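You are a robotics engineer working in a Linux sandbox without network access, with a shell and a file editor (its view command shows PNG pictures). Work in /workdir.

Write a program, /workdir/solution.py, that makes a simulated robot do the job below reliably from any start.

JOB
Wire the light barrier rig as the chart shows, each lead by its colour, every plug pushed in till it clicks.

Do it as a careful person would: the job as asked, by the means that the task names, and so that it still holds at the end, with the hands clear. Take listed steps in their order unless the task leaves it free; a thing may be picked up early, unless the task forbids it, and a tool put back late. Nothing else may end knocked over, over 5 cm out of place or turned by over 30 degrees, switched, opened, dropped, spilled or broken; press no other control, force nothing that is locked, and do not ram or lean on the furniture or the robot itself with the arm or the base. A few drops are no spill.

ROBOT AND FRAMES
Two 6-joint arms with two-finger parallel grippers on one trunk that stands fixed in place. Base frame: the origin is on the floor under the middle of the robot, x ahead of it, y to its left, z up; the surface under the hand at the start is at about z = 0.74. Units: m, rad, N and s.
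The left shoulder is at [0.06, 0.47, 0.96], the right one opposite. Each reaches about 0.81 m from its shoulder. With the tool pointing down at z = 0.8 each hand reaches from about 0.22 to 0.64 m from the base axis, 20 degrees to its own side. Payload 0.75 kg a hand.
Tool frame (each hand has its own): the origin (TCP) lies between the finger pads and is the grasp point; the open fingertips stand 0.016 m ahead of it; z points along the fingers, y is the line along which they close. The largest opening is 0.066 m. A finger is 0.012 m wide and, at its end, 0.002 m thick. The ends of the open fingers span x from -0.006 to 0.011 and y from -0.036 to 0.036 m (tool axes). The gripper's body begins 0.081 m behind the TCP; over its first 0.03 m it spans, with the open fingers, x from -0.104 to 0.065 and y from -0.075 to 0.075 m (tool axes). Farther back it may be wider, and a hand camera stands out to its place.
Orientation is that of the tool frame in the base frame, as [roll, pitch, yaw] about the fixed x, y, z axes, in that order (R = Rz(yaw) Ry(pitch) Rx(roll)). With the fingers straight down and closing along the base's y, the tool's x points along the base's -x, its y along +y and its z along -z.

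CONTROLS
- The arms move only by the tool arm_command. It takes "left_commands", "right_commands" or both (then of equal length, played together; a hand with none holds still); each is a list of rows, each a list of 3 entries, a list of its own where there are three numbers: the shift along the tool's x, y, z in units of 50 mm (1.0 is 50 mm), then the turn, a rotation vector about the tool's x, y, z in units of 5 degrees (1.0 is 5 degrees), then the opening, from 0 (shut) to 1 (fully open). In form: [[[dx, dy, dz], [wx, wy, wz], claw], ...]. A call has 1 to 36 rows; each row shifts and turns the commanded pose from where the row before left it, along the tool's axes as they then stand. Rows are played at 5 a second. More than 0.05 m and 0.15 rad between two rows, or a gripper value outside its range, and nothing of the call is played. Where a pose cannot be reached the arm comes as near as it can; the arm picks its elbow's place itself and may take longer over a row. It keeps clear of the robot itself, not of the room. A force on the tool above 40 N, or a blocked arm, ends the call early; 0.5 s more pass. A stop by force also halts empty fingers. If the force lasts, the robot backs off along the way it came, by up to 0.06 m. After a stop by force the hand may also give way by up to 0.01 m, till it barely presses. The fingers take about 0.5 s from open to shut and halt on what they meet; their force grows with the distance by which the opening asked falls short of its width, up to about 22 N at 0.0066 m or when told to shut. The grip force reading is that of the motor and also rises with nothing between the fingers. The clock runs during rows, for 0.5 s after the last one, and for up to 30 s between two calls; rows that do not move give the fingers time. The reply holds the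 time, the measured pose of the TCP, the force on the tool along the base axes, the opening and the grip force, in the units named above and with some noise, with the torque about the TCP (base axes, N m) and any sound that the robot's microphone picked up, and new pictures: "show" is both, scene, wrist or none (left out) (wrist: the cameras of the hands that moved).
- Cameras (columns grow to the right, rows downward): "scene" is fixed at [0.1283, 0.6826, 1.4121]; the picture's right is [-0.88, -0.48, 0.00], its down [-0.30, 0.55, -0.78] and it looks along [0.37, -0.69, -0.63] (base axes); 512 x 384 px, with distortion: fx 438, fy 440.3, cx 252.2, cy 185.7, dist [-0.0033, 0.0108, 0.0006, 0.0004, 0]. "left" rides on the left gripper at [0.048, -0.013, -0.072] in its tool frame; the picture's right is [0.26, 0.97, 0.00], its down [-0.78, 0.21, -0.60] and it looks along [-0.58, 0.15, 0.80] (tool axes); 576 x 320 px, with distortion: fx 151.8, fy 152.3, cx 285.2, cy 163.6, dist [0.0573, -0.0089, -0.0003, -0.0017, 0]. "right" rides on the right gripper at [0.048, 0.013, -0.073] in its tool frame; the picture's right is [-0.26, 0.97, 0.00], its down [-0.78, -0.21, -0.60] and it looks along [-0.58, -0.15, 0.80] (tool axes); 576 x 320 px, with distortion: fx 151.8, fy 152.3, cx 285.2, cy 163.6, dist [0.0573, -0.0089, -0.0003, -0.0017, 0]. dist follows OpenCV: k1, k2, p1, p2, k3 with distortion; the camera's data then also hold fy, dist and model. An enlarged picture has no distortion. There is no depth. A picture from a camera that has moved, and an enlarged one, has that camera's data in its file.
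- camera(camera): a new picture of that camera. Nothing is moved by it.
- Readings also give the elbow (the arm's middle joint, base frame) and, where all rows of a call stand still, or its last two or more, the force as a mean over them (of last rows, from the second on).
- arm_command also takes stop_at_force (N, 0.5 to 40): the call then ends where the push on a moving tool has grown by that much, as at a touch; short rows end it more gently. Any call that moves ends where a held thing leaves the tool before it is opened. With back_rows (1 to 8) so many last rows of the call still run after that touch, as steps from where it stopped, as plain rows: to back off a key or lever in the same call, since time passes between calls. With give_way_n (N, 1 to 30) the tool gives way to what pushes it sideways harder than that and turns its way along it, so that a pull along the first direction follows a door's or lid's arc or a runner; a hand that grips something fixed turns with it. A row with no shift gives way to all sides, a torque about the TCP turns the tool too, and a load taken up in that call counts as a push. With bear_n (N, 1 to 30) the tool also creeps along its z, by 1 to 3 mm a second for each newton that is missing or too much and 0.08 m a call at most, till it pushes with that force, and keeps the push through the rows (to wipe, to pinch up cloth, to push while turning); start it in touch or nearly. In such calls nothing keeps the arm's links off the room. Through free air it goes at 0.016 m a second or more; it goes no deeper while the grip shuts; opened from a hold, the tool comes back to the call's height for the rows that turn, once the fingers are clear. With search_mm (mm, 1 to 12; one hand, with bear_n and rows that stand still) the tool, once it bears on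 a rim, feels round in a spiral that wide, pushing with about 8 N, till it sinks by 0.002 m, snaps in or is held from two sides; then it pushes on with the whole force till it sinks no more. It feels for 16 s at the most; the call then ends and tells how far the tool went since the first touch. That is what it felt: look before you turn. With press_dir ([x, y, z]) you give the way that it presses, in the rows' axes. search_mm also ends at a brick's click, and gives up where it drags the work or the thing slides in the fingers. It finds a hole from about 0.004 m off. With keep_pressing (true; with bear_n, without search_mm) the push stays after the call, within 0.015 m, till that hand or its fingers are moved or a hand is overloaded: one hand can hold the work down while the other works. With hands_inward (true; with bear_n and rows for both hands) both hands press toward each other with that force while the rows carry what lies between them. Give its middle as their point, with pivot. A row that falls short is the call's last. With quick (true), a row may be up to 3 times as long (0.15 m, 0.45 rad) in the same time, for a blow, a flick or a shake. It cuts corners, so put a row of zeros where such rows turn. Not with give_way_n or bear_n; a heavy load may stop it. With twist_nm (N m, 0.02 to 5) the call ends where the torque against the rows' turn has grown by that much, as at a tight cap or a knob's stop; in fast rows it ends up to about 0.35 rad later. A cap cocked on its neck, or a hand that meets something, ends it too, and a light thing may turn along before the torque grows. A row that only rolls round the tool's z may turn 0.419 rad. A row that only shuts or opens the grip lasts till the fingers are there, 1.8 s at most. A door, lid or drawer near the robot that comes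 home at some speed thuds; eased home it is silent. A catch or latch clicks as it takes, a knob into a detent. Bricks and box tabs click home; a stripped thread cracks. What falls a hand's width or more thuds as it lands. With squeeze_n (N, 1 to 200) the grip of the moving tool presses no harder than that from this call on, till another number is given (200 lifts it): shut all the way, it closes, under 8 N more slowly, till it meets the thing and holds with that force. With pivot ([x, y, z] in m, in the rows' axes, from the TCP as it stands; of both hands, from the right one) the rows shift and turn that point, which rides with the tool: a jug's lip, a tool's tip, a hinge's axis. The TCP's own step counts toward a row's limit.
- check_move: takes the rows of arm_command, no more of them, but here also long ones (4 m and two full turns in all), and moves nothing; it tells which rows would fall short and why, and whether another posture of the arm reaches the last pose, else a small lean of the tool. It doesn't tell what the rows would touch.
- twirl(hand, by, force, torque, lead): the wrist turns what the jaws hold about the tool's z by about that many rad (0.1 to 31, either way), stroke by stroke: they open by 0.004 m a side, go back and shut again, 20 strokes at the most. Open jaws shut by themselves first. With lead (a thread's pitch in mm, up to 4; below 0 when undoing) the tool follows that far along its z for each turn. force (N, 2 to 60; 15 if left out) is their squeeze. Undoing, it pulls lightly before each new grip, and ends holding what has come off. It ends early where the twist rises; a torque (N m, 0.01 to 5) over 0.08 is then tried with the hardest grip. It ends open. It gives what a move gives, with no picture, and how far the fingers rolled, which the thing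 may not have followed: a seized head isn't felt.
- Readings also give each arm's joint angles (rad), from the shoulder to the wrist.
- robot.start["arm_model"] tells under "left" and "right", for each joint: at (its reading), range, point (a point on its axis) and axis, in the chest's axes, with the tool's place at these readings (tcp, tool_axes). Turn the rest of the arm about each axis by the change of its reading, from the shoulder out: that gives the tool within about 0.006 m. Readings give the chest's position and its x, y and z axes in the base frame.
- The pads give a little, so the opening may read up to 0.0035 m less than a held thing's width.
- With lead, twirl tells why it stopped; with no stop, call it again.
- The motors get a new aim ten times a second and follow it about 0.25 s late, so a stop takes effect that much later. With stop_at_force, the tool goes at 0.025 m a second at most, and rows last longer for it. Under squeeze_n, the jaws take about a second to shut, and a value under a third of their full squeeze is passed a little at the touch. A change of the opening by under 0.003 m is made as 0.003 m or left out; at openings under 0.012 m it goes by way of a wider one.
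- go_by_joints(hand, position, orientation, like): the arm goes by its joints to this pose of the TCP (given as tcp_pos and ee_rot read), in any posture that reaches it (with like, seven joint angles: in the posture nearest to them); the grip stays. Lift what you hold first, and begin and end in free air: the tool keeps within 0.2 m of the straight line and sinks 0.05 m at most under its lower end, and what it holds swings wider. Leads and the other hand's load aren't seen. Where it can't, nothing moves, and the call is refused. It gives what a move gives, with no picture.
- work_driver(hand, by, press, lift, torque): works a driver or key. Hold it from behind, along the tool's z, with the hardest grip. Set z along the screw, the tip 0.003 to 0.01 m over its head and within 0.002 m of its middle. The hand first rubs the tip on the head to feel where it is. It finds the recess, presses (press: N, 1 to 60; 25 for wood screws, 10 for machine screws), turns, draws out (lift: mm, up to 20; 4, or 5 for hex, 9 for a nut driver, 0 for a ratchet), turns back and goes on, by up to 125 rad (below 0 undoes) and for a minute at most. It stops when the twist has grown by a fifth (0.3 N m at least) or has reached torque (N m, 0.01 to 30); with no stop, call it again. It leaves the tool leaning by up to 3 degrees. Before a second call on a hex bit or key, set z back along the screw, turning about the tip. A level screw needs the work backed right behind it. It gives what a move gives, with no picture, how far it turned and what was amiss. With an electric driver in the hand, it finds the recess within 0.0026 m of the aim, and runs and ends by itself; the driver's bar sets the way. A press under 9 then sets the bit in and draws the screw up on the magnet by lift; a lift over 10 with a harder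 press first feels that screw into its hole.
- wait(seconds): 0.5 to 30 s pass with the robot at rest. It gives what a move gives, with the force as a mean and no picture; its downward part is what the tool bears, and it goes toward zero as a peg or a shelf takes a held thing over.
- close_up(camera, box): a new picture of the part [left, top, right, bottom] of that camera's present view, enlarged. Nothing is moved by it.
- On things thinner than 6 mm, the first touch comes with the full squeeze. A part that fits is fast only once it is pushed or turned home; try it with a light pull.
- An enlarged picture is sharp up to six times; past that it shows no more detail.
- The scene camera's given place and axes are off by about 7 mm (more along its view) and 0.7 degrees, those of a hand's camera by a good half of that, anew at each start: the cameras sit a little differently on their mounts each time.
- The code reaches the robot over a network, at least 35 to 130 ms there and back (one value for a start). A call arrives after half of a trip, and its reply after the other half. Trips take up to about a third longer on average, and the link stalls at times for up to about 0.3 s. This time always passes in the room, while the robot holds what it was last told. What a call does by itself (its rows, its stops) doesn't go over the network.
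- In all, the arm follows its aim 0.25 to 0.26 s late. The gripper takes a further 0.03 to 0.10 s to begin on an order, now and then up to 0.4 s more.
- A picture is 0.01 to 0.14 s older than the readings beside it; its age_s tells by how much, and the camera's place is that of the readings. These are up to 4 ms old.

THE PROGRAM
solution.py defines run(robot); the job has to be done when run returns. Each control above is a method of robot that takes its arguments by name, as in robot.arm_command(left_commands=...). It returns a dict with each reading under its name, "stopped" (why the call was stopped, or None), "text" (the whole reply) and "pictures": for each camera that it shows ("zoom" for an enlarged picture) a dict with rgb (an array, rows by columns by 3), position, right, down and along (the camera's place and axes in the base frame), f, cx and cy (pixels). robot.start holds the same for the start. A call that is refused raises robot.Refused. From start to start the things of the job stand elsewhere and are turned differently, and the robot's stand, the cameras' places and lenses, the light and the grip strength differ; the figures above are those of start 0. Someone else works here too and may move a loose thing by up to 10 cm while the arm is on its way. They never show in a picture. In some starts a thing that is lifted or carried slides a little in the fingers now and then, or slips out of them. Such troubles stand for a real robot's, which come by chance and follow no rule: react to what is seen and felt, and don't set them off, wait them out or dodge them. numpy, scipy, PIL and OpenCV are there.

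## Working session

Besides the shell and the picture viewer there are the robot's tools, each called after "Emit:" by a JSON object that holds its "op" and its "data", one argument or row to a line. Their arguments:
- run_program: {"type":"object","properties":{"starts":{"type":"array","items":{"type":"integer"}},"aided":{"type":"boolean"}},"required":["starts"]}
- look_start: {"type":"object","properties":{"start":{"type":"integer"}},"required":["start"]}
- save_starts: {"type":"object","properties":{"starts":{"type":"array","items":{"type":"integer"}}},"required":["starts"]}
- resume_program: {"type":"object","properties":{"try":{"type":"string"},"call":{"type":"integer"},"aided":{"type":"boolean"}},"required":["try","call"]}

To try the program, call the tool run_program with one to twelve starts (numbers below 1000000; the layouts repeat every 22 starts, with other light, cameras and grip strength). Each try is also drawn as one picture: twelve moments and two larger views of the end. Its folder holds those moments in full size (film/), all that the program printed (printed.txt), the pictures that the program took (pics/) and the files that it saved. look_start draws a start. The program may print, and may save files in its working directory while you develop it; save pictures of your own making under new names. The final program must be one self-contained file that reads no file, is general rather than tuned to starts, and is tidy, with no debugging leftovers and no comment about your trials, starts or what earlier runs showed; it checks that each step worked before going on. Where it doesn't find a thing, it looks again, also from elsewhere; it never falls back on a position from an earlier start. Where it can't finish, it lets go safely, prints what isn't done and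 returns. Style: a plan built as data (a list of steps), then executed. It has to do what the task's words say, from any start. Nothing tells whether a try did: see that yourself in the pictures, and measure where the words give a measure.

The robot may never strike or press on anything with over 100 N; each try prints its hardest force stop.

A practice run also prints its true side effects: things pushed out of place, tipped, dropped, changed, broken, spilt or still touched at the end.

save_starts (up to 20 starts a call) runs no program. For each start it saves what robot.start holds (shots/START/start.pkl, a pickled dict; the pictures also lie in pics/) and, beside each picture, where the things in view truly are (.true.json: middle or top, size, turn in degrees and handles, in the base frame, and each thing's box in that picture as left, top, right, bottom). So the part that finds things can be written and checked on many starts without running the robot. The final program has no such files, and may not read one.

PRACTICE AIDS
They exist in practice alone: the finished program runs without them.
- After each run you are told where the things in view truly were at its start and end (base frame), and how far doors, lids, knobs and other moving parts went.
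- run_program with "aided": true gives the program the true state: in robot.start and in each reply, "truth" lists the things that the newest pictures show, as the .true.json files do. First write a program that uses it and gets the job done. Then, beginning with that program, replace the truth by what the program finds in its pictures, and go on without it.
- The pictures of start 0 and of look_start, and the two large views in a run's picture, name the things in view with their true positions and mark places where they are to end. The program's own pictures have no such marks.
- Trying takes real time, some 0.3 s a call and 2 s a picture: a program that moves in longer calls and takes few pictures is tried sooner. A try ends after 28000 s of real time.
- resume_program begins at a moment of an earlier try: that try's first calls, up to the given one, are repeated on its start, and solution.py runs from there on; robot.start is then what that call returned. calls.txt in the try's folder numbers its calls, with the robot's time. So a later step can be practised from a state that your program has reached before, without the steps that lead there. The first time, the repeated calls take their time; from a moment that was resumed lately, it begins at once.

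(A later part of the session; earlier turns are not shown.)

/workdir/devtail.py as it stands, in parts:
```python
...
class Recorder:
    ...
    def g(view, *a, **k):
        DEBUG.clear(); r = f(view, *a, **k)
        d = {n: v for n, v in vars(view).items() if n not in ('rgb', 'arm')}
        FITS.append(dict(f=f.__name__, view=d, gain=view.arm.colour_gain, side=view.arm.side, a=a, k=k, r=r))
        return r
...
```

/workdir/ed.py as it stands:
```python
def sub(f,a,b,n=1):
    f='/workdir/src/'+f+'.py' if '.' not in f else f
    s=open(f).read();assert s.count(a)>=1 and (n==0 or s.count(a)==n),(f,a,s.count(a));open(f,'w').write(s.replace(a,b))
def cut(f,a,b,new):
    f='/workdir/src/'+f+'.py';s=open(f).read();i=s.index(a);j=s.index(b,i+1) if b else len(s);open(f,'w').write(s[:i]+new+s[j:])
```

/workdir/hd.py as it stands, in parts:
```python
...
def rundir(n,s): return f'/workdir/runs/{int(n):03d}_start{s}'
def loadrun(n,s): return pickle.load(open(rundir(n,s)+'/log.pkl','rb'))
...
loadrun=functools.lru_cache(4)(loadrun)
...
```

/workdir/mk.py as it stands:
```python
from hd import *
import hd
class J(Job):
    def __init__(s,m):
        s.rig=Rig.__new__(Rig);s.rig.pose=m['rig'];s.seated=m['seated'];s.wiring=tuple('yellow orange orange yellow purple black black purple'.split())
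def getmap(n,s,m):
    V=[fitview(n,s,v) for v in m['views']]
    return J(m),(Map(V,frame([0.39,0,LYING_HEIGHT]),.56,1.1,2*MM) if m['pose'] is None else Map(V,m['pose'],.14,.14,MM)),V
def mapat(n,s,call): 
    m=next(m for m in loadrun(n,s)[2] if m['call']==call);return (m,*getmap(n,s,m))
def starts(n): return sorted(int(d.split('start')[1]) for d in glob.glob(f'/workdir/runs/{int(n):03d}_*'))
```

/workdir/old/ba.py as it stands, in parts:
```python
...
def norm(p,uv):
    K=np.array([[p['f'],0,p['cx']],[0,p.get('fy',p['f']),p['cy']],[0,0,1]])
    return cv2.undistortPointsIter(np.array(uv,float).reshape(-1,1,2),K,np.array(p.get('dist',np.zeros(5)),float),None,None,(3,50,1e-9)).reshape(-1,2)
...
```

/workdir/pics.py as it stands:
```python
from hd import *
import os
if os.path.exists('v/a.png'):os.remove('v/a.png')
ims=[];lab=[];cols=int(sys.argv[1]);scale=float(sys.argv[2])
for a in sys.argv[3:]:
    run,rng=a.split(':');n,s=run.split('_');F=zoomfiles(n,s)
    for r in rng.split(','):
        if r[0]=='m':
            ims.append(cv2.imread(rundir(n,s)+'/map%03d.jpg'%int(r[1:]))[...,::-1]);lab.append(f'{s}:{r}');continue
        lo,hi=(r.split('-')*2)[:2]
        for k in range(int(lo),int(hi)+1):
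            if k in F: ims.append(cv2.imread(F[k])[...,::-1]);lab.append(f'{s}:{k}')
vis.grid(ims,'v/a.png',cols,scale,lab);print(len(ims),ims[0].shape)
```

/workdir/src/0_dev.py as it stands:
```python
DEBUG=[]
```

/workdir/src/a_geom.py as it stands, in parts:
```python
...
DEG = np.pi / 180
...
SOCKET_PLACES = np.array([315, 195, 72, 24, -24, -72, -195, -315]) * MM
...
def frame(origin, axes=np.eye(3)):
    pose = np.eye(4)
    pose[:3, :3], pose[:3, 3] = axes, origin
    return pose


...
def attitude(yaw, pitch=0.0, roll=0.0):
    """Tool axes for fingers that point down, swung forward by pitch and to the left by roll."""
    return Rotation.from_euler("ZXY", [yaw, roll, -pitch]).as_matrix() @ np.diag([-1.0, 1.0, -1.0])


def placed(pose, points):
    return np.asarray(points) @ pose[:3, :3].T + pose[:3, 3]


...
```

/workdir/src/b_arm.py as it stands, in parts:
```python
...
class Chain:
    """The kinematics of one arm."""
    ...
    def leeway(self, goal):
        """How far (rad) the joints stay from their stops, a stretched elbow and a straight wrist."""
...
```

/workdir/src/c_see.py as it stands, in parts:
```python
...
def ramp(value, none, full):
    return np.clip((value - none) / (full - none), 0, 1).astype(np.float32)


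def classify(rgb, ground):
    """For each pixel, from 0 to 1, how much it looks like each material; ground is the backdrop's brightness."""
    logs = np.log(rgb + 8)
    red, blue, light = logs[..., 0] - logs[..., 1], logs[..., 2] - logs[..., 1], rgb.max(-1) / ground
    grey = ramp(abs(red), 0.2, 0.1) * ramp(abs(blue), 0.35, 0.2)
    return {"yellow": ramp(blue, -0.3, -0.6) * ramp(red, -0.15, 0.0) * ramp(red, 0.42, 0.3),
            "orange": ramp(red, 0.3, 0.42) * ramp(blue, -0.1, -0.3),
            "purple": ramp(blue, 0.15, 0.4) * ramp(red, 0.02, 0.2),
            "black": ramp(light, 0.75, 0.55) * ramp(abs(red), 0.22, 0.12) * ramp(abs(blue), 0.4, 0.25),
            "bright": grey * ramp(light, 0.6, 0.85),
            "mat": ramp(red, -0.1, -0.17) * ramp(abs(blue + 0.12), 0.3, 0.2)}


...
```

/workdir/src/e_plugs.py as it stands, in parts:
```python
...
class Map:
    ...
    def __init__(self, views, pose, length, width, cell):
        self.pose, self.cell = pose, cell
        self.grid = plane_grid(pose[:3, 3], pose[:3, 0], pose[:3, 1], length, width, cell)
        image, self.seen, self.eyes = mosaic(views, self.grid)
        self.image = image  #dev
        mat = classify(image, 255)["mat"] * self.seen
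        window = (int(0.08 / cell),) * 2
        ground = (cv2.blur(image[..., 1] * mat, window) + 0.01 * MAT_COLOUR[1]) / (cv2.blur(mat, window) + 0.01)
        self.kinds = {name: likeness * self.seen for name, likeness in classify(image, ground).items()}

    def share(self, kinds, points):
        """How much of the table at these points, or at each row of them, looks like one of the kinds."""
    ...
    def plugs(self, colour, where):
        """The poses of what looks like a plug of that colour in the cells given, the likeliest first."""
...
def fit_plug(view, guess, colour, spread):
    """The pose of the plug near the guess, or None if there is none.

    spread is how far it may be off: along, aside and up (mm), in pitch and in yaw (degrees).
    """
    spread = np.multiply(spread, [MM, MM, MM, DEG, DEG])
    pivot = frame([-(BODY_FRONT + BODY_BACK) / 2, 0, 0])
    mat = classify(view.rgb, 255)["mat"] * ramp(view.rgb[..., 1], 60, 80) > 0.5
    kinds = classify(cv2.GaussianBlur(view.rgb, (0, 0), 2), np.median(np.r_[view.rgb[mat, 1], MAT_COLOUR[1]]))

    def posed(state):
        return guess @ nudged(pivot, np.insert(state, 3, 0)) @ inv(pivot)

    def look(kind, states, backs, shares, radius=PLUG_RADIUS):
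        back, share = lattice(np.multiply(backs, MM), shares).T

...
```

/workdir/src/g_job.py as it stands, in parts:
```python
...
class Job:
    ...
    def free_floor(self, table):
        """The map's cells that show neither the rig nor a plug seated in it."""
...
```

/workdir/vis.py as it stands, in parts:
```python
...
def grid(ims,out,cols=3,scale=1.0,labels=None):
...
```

```bash
cd /workdir && cp -r src old/src_ctx4 && cat > t5.py <<'E'
from mk import *
for p in (-15,3,21):
    e=Rotation.from_euler('YXZ',[-p,-15,-15],degrees=True).as_euler('ZXY',degrees=True);print('yaw,pitch,roll',e[0].round(),-e[2].round(),e[1].round())
ims=[];lab=[]
for s in (1,2,20,0,7,19):
    M=[m for m in loadrun(20,s)[2] if m['pose'] is None and m['colour']=='black' and len(m['views'])>6]
    m=M[0];j,T,V=getmap(20,s,m)
    mat=T.kinds['mat']
    solid=cv2.erode((mat>0.95).astype(np.uint8),np.ones((7,7),np.uint8))
    hull=cv2.convexHull(cv2.findNonZero(solid))
    im=np.clip(T.image,0,255).astype(np.uint8).copy();cv2.polylines(im,[hull],True,(255,0,0),1)
    ims+=[np.ascontiguousarray(np.rot90(im[::-1])),np.ascontiguousarray(np.rot90(np.dstack([mat*255,mat*255,solid*255]).astype(np.uint8)[::-1]))];lab+=[str(s)]*2
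vis.grid(ims,'v/a.png',4,0.6,lab)
E
python t5.py
```

```text
yaw,pitch,roll -11.0 -11.0 -18.0
yaw,pitch,roll -16.0 7.0 -14.0
yaw,pitch,roll -20.0 24.0 -8.0Traceback (most recent call last):
  File "/workdir/t5.py", line 7, in <module>
    m=M[0];j,T,V=getmap(20,s,m)
      ~^^^
IndexError: list index out of range
```

View /workdir/v/a.png

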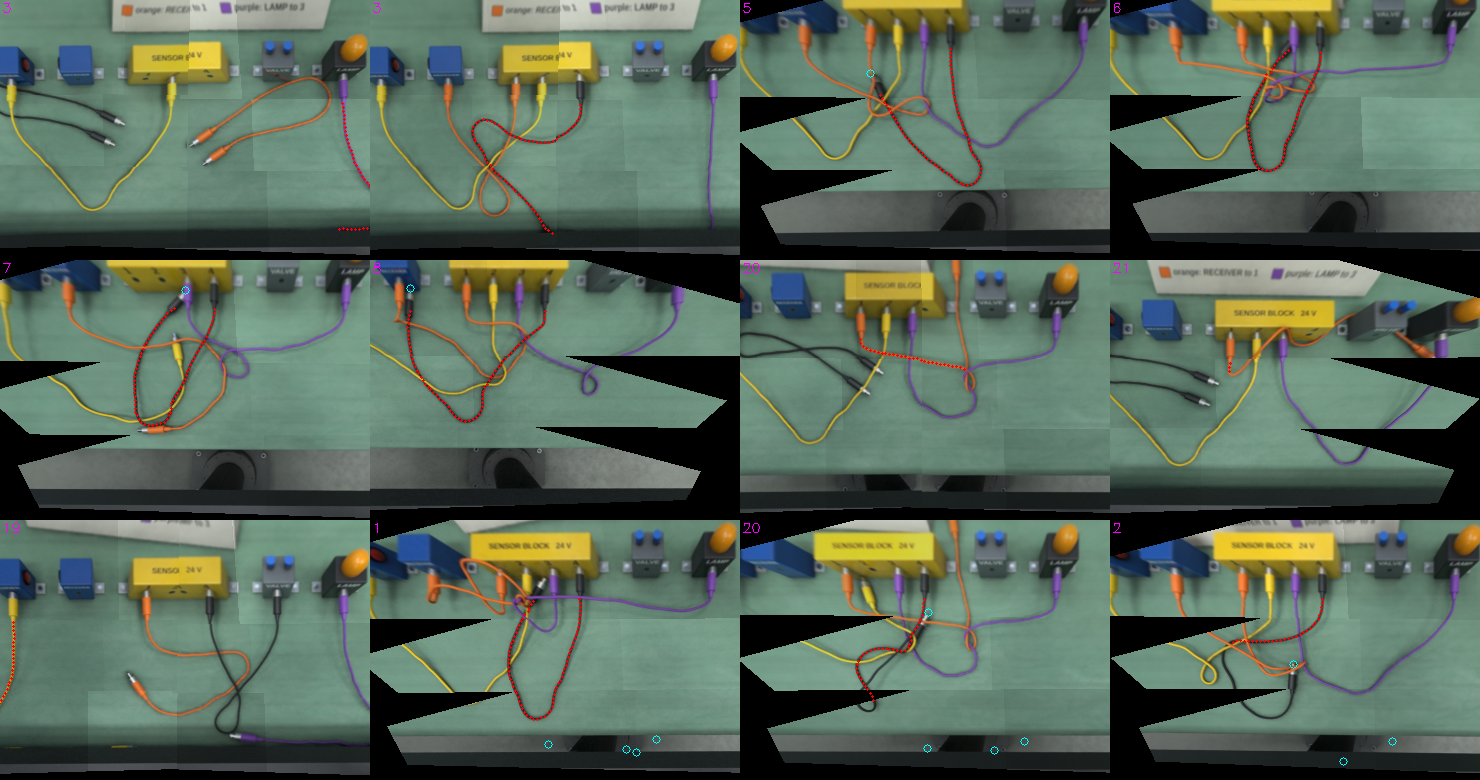

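```bash
cd /workdir && rm v/a.png && sed -i "s/ and len(m\['views'\])>6//; s/m=M\[0\]/m=M[-1]/" t5.py && python t5.py
```

```text
yaw,pitch,roll -11.0 -11.0 -18.0
yaw,pitch,roll -16.0 7.0 -14.0
yaw,pitch,roll -20.0 24.0 -8.0
```

View /workdir/v/a.png

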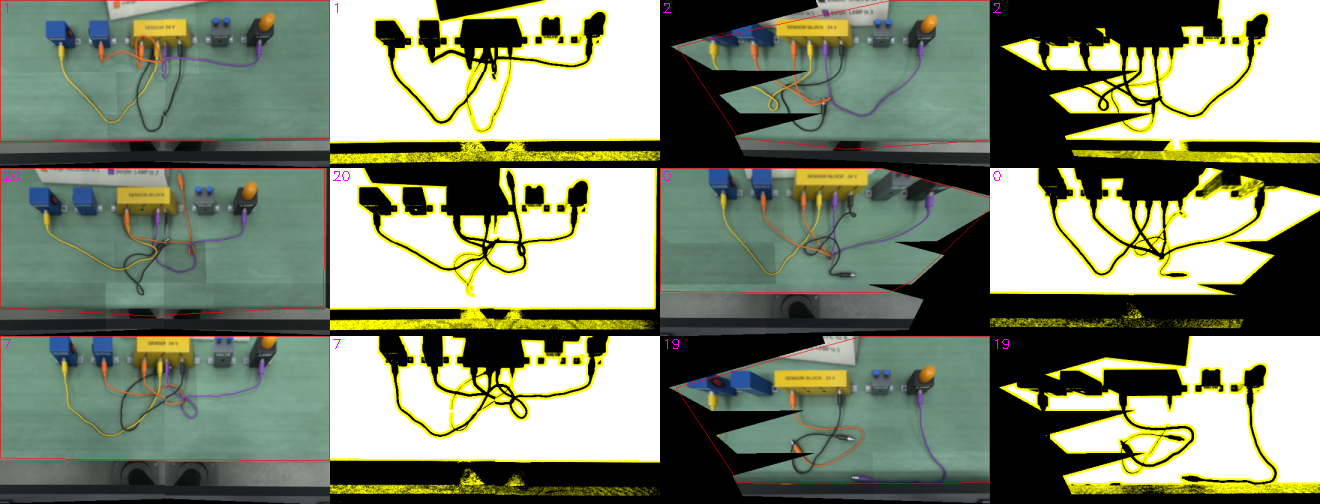

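```bash
cd /workdir && python - <<'E'
from ed import *
sub('c_see','''"mat": ramp(red, -0.1, -0.17) * ramp(abs(blue + 0.12), 0.3, 0.2)}''','''"mat": ramp(red, -0.1, -0.17) * ramp(abs(blue + 0.12), 0.3, 0.2) * ramp(rgb[..., 1], 55, 75)}''')
sub('e_plugs','''classify(view.rgb, 255)["mat"] * ramp(view.rgb[..., 1], 60, 80) > 0.5''','''classify(view.rgb, 255)["mat"] > 0.5''')
sub('e_plugs','''classify(image, ground).items()}
''','''classify(image, ground).items()}
        self.kinds["mat"] *= ramp(image[..., 1] / ground, 0.6, 0.78)
''')
E
cat > t5.py <<'E'
from mk import *
ims=[];lab=[];tot=0
for s in starts(20):
    M=[m for m in loadrun(20,s)[2] if m['pose'] is None and m['colour']=='black']
    for m in M[-3:]:
        j,T,V=getmap(20,s,m);P=T.plugs('black',j.free_floor(T));tot+=1
        tr=[np.array(c) for n,c in m['truth'] if n=='black plug' and c[2]<.765]
        c=[placed(p,[-.0325,0,0]) for p in P]
        false=[x[:2].round(3) for x in c if not any(norm((x-t)[:2])<.02 for t in tr)];miss=[t for t in tr if not any(norm((x-t)[:2])<.02 for x in c)]
        if false or miss: print(s,m['call'],'false',false,'miss',miss)
    if s in (1,2,20,19):
        mat=T.kinds['mat'];ims+=[np.ascontiguousarray(np.rot90(np.dstack([mat*255]*3).astype(np.uint8)[::-1]))];lab+=[str(s)]
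print(tot);vis.grid(ims,'v/a.png',4,0.6,lab)
E
python t5.py
```

```text
0 453 false [] miss [array([ 0.259, -0.024,  0.748])]
0 465 false [] miss [array([ 0.259, -0.024,  0.748])]
1 796 false [] miss [array([0.487, 0.033, 0.747])]
1 806 false [] miss [array([0.487, 0.033, 0.747])]
1 816 false [] miss [array([0.487, 0.033, 0.747])]
3 679 false [] miss [array([0.16 , 0.004, 0.748])]
3 688 false [] miss [array([0.16 , 0.004, 0.748])]
3 698 false [] miss [array([0.16 , 0.004, 0.748])]
4 382 false [] miss [array([ 0.379, -0.046,  0.748])]
5 521 false [] miss [array([0.452, 0.091, 0.748])]
5 542 false [] miss [array([0.452, 0.091, 0.748])]
6 565 false [] miss [array([0.539, 0.012, 0.747])]
6 576 false [] miss [array([0.539, 0.012, 0.747])]
6 585 false [] miss [array([0.539, 0.012, 0.747])]
7 665 false [] miss [array([0.552, 0.012, 0.747])]
7 675 false [] miss [array([0.552, 0.012, 0.747])]
7 685 false [] miss [array([0.552, 0.012, 0.747])]
36
```

View /workdir/v/a.png

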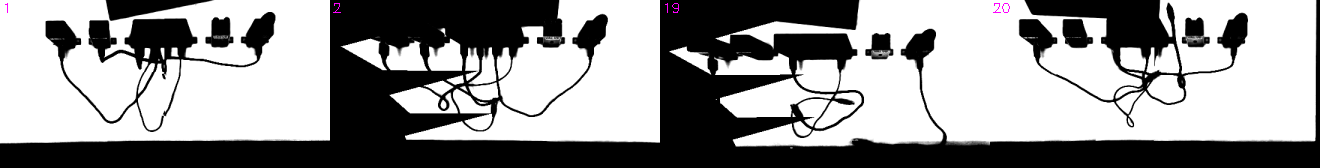

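```bash
cd /workdir && cat > t6.py <<'E'
from mk import *
ims=[];lab=[]
for s,c in ((0,453),(0,465),(4,382),(5,521),(7,665),(1,796)):
    m,j,T,V=mapat(20,s,c);t=[np.array(c) for n,c in m['truth'] if n=='black plug' and c[2]<.765]
    DEBUG.clear();P=T.plugs('black',j.free_floor(T));print(s,c,np.array(DEBUG),end=' ')
    t=t[0] if s!=4 else np.array([.379,-.046,.748])
    i,k=np.unravel_index(norm(T.grid-t,axis=-1).argmin(),T.seen.shape);sl=np.s_[i-30:i+30,k-30:k+30]
    im=T.image[sl];g=cv2.blur(im,(3,3));q=np.unravel_index(g[20:40,20:40].sum(-1).argmin(),(20,20));print(g[20:40,20:40][q])
    ims+=[np.clip(im,0,255).astype(np.uint8),(np.dstack([T.kinds[x][sl] for x in('black','mat','bright')])*255).astype(np.uint8)];lab+=[str(s)]*2
vis.grid(ims,'v/a.png',6,3.2,lab)
E
python t6.py
```

```text
0 453 [-0.748] [40.502 45.502 45.261]
0 465 [-0.741] [38.651 43.525 43.108]
4 382 [ 1.3   -0.714] [30.664 38.204 31.654]
5 521 [-0.738] [30.322 33.702 31.097]
7 665 [-0.747] [36.919 39.355 26.738]
1 796 [-0.739] [28.563 31.705 20.872]
```

View /workdir/v/a.png

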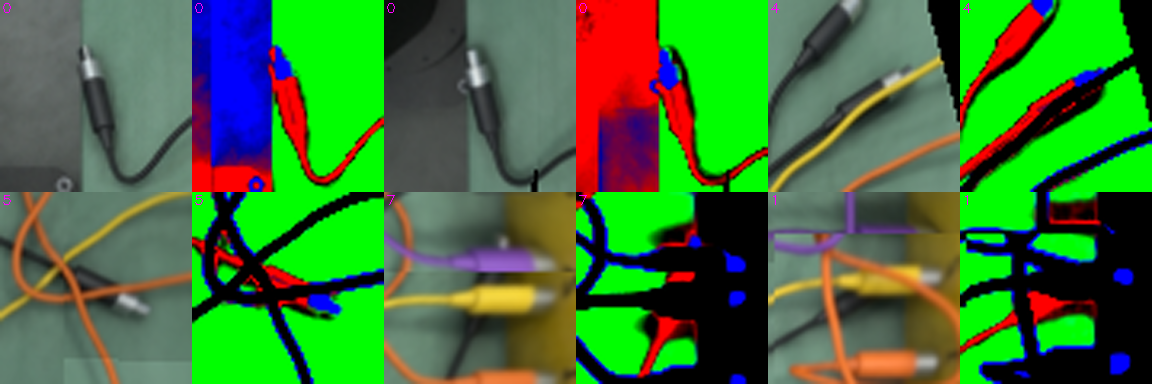

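```bash
cd /workdir && grep -h "inspect" runs/020_*/out.txt | grep -v None | sed 's/.*inspect \([0-9]\) \[\([^]]*\)\].*/\1 \2/' | python -c "
import sys,numpy as np
a=np.array([[float(x) for x in l.split()] for l in sys.stdin]);np.set_printoptions(precision=1,suppress=True,linewidth=200)
for k in range(8): b=a[a[:,0]==k,1:];print(k,len(b),b.mean(0),b.std(0),np.sort(b[:,0])[:3],b[:,0].max())
"; grep -B1 HANGS runs/020_start1/out.txt; grep "inspect 7" runs/020_start1/out.txt; grep -h -A1 "inspect . None" runs/020_*/out.txt | grep -c EMPTY;  grep -h "inspect . None" runs/020_*/out.txt | wc -l
```

```text
0 21 [11.2 -0.3  0.9] [1.3 0.5 1. ] [ 7.9  8.  10.6] 13.1
1 16 [11.2 -0.   0.8] [0.8 0.3 0.7] [ 9.6  9.6 10.4] 12.6
2 20 [11.1 -0.2  0.5] [0.9 0.4 0.5] [ 9.3  9.4 10.2] 12.5
3 11 [11.2 -0.1  0.4] [0.9 0.4 0.3] [ 9.7  9.9 10.1] 12.3
4 17 [10.9 -0.3  0.3] [0.8 0.4 0.6] [ 9.1  9.5 10. ] 12.0
5 20 [13.2 -0.2 -1.2] [1.2 0.3 0.8] [ 8.8 12.1 12.3] 14.1
6 7 [10.8 -0.1  0.6] [1.  0.2 0.6] [ 9.6  9.6 10.5] 12.7
7 20 [ 9.6 -0.2  0.2] [0.8 0.3 0.8] [6.5 9.  9.1] 10.7
  inspect 7 [ 6.5 -0.8  0.7] [836 t=954]
HANGS 7
  inspect 7 None [587 t=657]
  inspect 7 None [589 t=659]
  inspect 7 [ 6.5 -0.8  0.7] [836 t=954]
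40
45
```

```bash
cd /workdir && python - <<'E'
from mk import *
L,F,M=loadrun(20,1);R=M[-1]['rig']
for c in (587,836): print([ (placed(inv(R),t['centre'])*1e3).round(1) for t in L[c][2]['truth'] if t['name']=='purple plug'])
ch=Chain(L[0][2],'left')
for st in ((0.35, 0.13, 1.08, -11, -11, -18), (0.38, 0.13, 1.08, -16, 7, -14), (0.41, 0.13, 1.08, -20, 24, -8)):
    print(ch.leeway(frame(st[:3],attitude(*np.array(st[3:])*DEG))))
for yaw in (-180,-135,-90,0,90,135):
  print(yaw,[round(ch.leeway(frame([.33,.25,z],attitude(yaw*DEG,p*DEG))),2) for z in(.88,.99,1.05) for p in (-15,20,40)])
E
python pics.py 3 0.6 20_1:587,589,836
```

```text
[array([-20.8, -26. ,  -1. ]), array([-157.4, -249.4,  -28. ])]
[array([-21.8, -27. ,  -1. ]), array([ -26.2, -315.9,    0. ])]
0.49040139641432967
0.7380921970566856
0.8766955006801289
-180 [np.float64(0.64), np.float64(0.41), np.float64(0.34), np.float64(0.78), np.float64(0.47), np.float64(0.27), np.float64(0.73), np.float64(0.37), np.float64(0.09)]
-135 [np.float64(0.88), np.float64(0.98), np.float64(0.72), np.float64(0.87), np.float64(0.78), np.float64(0.64), np.float64(0.68), np.float64(0.6), np.float64(0.49)]
-90 [np.float64(0.97), np.float64(0.67), np.float64(0.69), np.float64(0.67), np.float64(1.02), np.float64(0.95), np.float64(0.48), np.float64(0.89), np.float64(1.0)]
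0 [np.float64(0.95), np.float64(0.58), np.float64(0.53), np.float64(0.64), np.float64(0.95), np.float64(0.79), np.float64(0.44), np.float64(0.95), np.float64(0.95)]
90 [np.float64(0.7), np.float64(0.56), np.float64(0.45), np.float64(1.01), np.float64(0.61), np.float64(0.35), np.float64(0.84), np.float64(0.42), np.float64(0.18)]
135 [np.float64(0.07), np.float64(-0.01), np.float64(-0.02), np.float64(0.05), np.float64(-0.0), np.float64(-0.0), np.float64(0.04), np.float64(0.0), np.float64(-0.04)]
3 (320, 576, 3)
```

View /workdir/v/a.png

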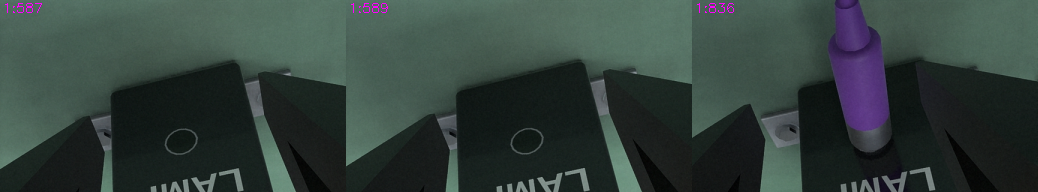

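```bash
cd /workdir && cat > insp.py <<'E'
from mk import *
n=int(sys.argv[1]);R=[]
for s in starts(n):
    L,F,M=loadrun(n,s)
    for l in open(rundir(n,s)+'/out.txt'):
        if (m:=re.match(r'  inspect (\d) \[(.*?)\] \[(\d+)',l)):
            k,c=int(m[1]),int(m[3]);d=float(m[2].split()[0])
            T=[placed(inv(M[-1]['rig']),t['centre'])*1e3 for t in L[c][2]['truth'] if 'plug' in t['name']]
            t=min(T,key=lambda t:norm(t-[-22,SOCKET_PLACES[k]*1e3,0]));R.append((s,k,c,d,t[0]+32.5))
R=np.array(R)
for s in starts(n):
    i=R[:,0]==s
    if i.any(): R[i,4]+=10.5-np.median(R[i,4])
print(R[(R[:,3]<9)|(R[:,4]<9)].round(1))
E
python insp.py 20; python pics.py 4 0.6 20_0:$(grep "inspect [0356]" runs/020_start0/out.txt | sed 's/.*\[\([0-9]*\) t.*/\1/' | paste -sd,)
```

```text
[[  0.    0.  523.   11.2   8.2]
 [  0.    1.  525.    9.6   8. ]
 [  1.    4.  830.    9.1   8.4]
 [  1.    5.  832.    8.8   9.8]
 [  1.    7.  836.    6.5   4. ]
 [  2.    0.  520.   11.2   8.6]
 [  2.    1.  522.    9.6   8. ]
 [  3.    5.  542.   13.8   8.9]
 [  3.    7.  546.    9.5   5.1]
 [  3.    5.  712.   13.5   8.9]
 [  3.    7.  716.    9.8   5.1]
 [  5.    7.  483.    9.5   8.5]
 [  5.    7.  559.    9.6   8.5]
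 [  6.    7.  547.    9.1   8.5]
 [  6.    7.  603.    9.    8.5]
 [  7.    0.  517.   11.5   8.9]
 [  7.    0.  693.   11.7   8.9]
 [ 19.    7.  789.    9.2   8.9]
 [ 19.    7.  993.    9.4   8.9]
 [ 20.    0.  568.    8.    7.5]
 [ 20.    0.  855.    7.9   7.5]]
4 (320, 576, 3)
```

View /workdir/v/a.png

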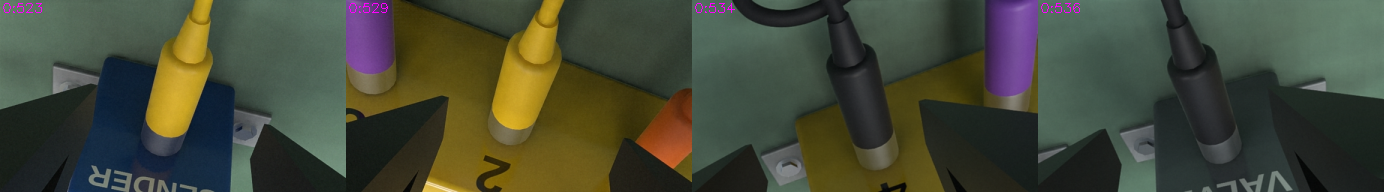

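```bash
cd /workdir && cat > insp.py <<'E'
from mk import *
n=int(sys.argv[1])
for s in starts(n):
    L,F,M=loadrun(n,s);H={}
    for c,(nm,kw,r) in enumerate(L):
        for t in r.get('truth') or []:
            if 'plug' in t['name'] and nm=='close_up':
                p=placed(inv(M[-1]['rig']),t['centre'])*1e3;k=abs(p[1]-SOCKET_PLACES*1e3).argmin()
                if abs(p[1]-SOCKET_PLACES[k]*1e3)<7 and abs(p[2])<4 and p[0]>-40:
                    h=H.setdefault(int(k),[]);x=round(t['centre'][0]*1e3)
                    if not h or h[-1][1]!=x: h.append((c,x))
    print(s,' '.join('%d:%s'%(k,'>'.join('%d'%x+('@%d'%c if i else '') for i,(c,x) in enumerate(H[k]))) for k in sorted(H)))
E
python insp.py 20
```

```text
0 0:545 1:544 2:545 3:545 4:545 5:545 6:545 7:545
1 0:494 1:495 2:495>494@365>495@651>494@677 3:495 4:495>494@345>493@830 5:495 7:494>493@345>494@365>492@374>495@641>492@830
2 0:494 1:495>493@370 2:495 3:495 4:496>495@285 5:495 6:495 7:495
3 0:445 1:445 2:445 3:445 5:445 7:444
4 0:495 1:495 2:495 3:495 4:495 5:495 6:496 7:495
5 0:545 1:545 2:545>544@355 3:545>544@355 4:545 5:545 7:545
6 0:544 1:545 2:545 3:545 4:545 5:545 7:545>544@386
7 0:545 1:545 2:545 3:544>545@585 4:545 5:545 7:545
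8 0:545 2:545 3:545
19 0:444 1:445 2:445 5:445 6:445 7:445
20 0:495>491@442 2:495>494@621 3:495 4:495 5:495 7:495
21 0:445 2:445 3:445 4:445 5:445 6:445 7:446
```

```bash
cd /workdir && for s in 1 2 20; do echo "== $s"; grep -h '!!' runs/020_start$s/out.txt | awk '{print $2,$NF}' | tr -d "[]'" | paste -sd' '; done; cat runs/020_start2/printed.txt | head -20; python - <<'E'
from mk import *
L,F,M=loadrun(20,2)
for t in L[522][2]['truth']: print(str(t)[:260])
E
python pics.py 4 0.6 20_2:522,524 20_20:568 20_1:830
```

```text
== 1
111 snap 146 snap 168 None 205 snap 240 snap 303 snap 336 REACH 339 REACH 395 pop 442 snap 455 REACH 466 REACH 486 REACH 506 REACH 527 REACH 528 None 548 REACH 569 REACH 570 REACH 636 snap 710 None 754 snap 767 REACH 777 REACH 797 REACH 818 REACH 827 None
== 2
114 snap 153 snap 202 snap 238 snap 301 snap 339 snap 363 REACH 364 None 378 REACH 389 REACH 465 snap 478 REACH 514 snap
== 20
113 snap 150 snap 199 snap 262 snap 334 snap 433 None 436 None 441 pop 496 snap 545 REACH 565 REACH 616 None 813 REACH 833 REACH 853 REACH
{'name': 'yellow lead', 'centre': [0.381, 0.179, 0.756], 'corners': [[0.413, 0.303, 0.767], [0.426, 0.043, 0.761], [0.465, 0.034, 0.773], [0.464, 0.325, 0.777]], 'top_z': 0.778}
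{'name': 'yellow plug', 'centre': [0.494, 0.325, 0.777], 'size': [0.015, 0.015, 0.065], 'yaw': -73.0, 'tilt': 89, 'foot_top_z': [0.768, 0.785]}
{'name': 'yellow plug', 'centre': [0.495, 0.034, 0.774], 'size': [0.015, 0.015, 0.065], 'yaw': 151.0, 'tilt': 93, 'foot_top_z': [0.765, 0.784]}
{'name': 'orange lead', 'centre': [0.38, 0.074, 0.766], 'corners': [[0.328, 0.019, 0.759], [0.36, -0.026, 0.753], [0.462, 0.201, 0.775], [0.457, 0.201, 0.775]], 'top_z': 0.778}
{'name': 'orange plug', 'centre': [0.495, 0.081, 0.777], 'size': [0.015, 0.015, 0.065], 'yaw': 90.0, 'tilt': 89, 'foot_top_z': [0.765, 0.788]}
{'name': 'orange plug', 'centre': [0.493, 0.203, 0.776], 'size': [0.015, 0.015, 0.065], 'yaw': 94.0, 'tilt': 91, 'foot_top_z': [0.767, 0.785]}
{'name': 'black lead', 'centre': [0.359, -0.069, 0.756], 'corners': [[0.259, -0.024, 0.742], [0.465, -0.185, 0.775], [0.465, -0.063, 0.775], [0.313, 0.012, 0.744]], 'top_z': 0.776}
{'name': 'black plug', 'centre': [0.495, -0.185, 0.776], 'size': [0.015, 0.015, 0.065], 'yaw': -95.0, 'tilt': 90, 'foot_top_z': [0.767, 0.784]}
{'name': 'black plug', 'centre': [0.495, -0.062, 0.776], 'size': [0.015, 0.015, 0.065], 'yaw': 98.0, 'tilt': 90, 'foot_top_z': [0.768, 0.784]}
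{'name': 'purple lead', 'centre': [0.359, -0.139, 0.754], 'corners': [[0.325, -0.038, 0.745], [0.385, -0.26, 0.76], [0.465, -0.303, 0.776], [0.465, -0.014, 0.776]], 'top_z': 0.777}
{'name': 'purple plug', 'centre': [0.495, -0.014, 0.776], 'size': [0.015, 0.015, 0.065], 'yaw': -85.0, 'tilt': 90, 'foot_top_z': [0.768, 0.784]}
{'name': 'purple plug', 'centre': [0.495, -0.304, 0.776], 'size': [0.015, 0.015, 0.065], 'yaw': -158.0, 'tilt': 90, 'foot_top_z': [0.768, 0.784]}
{'name': 'wiring chart', 'centre': [0.68, 0.01, 0.873], 'size': [0.42, 0.193, 0.265], 'yaw': -89.0, 'tilt': 0, 'foot_top_z': [0.74, 1.005]}
4 (320, 576, 3)
```

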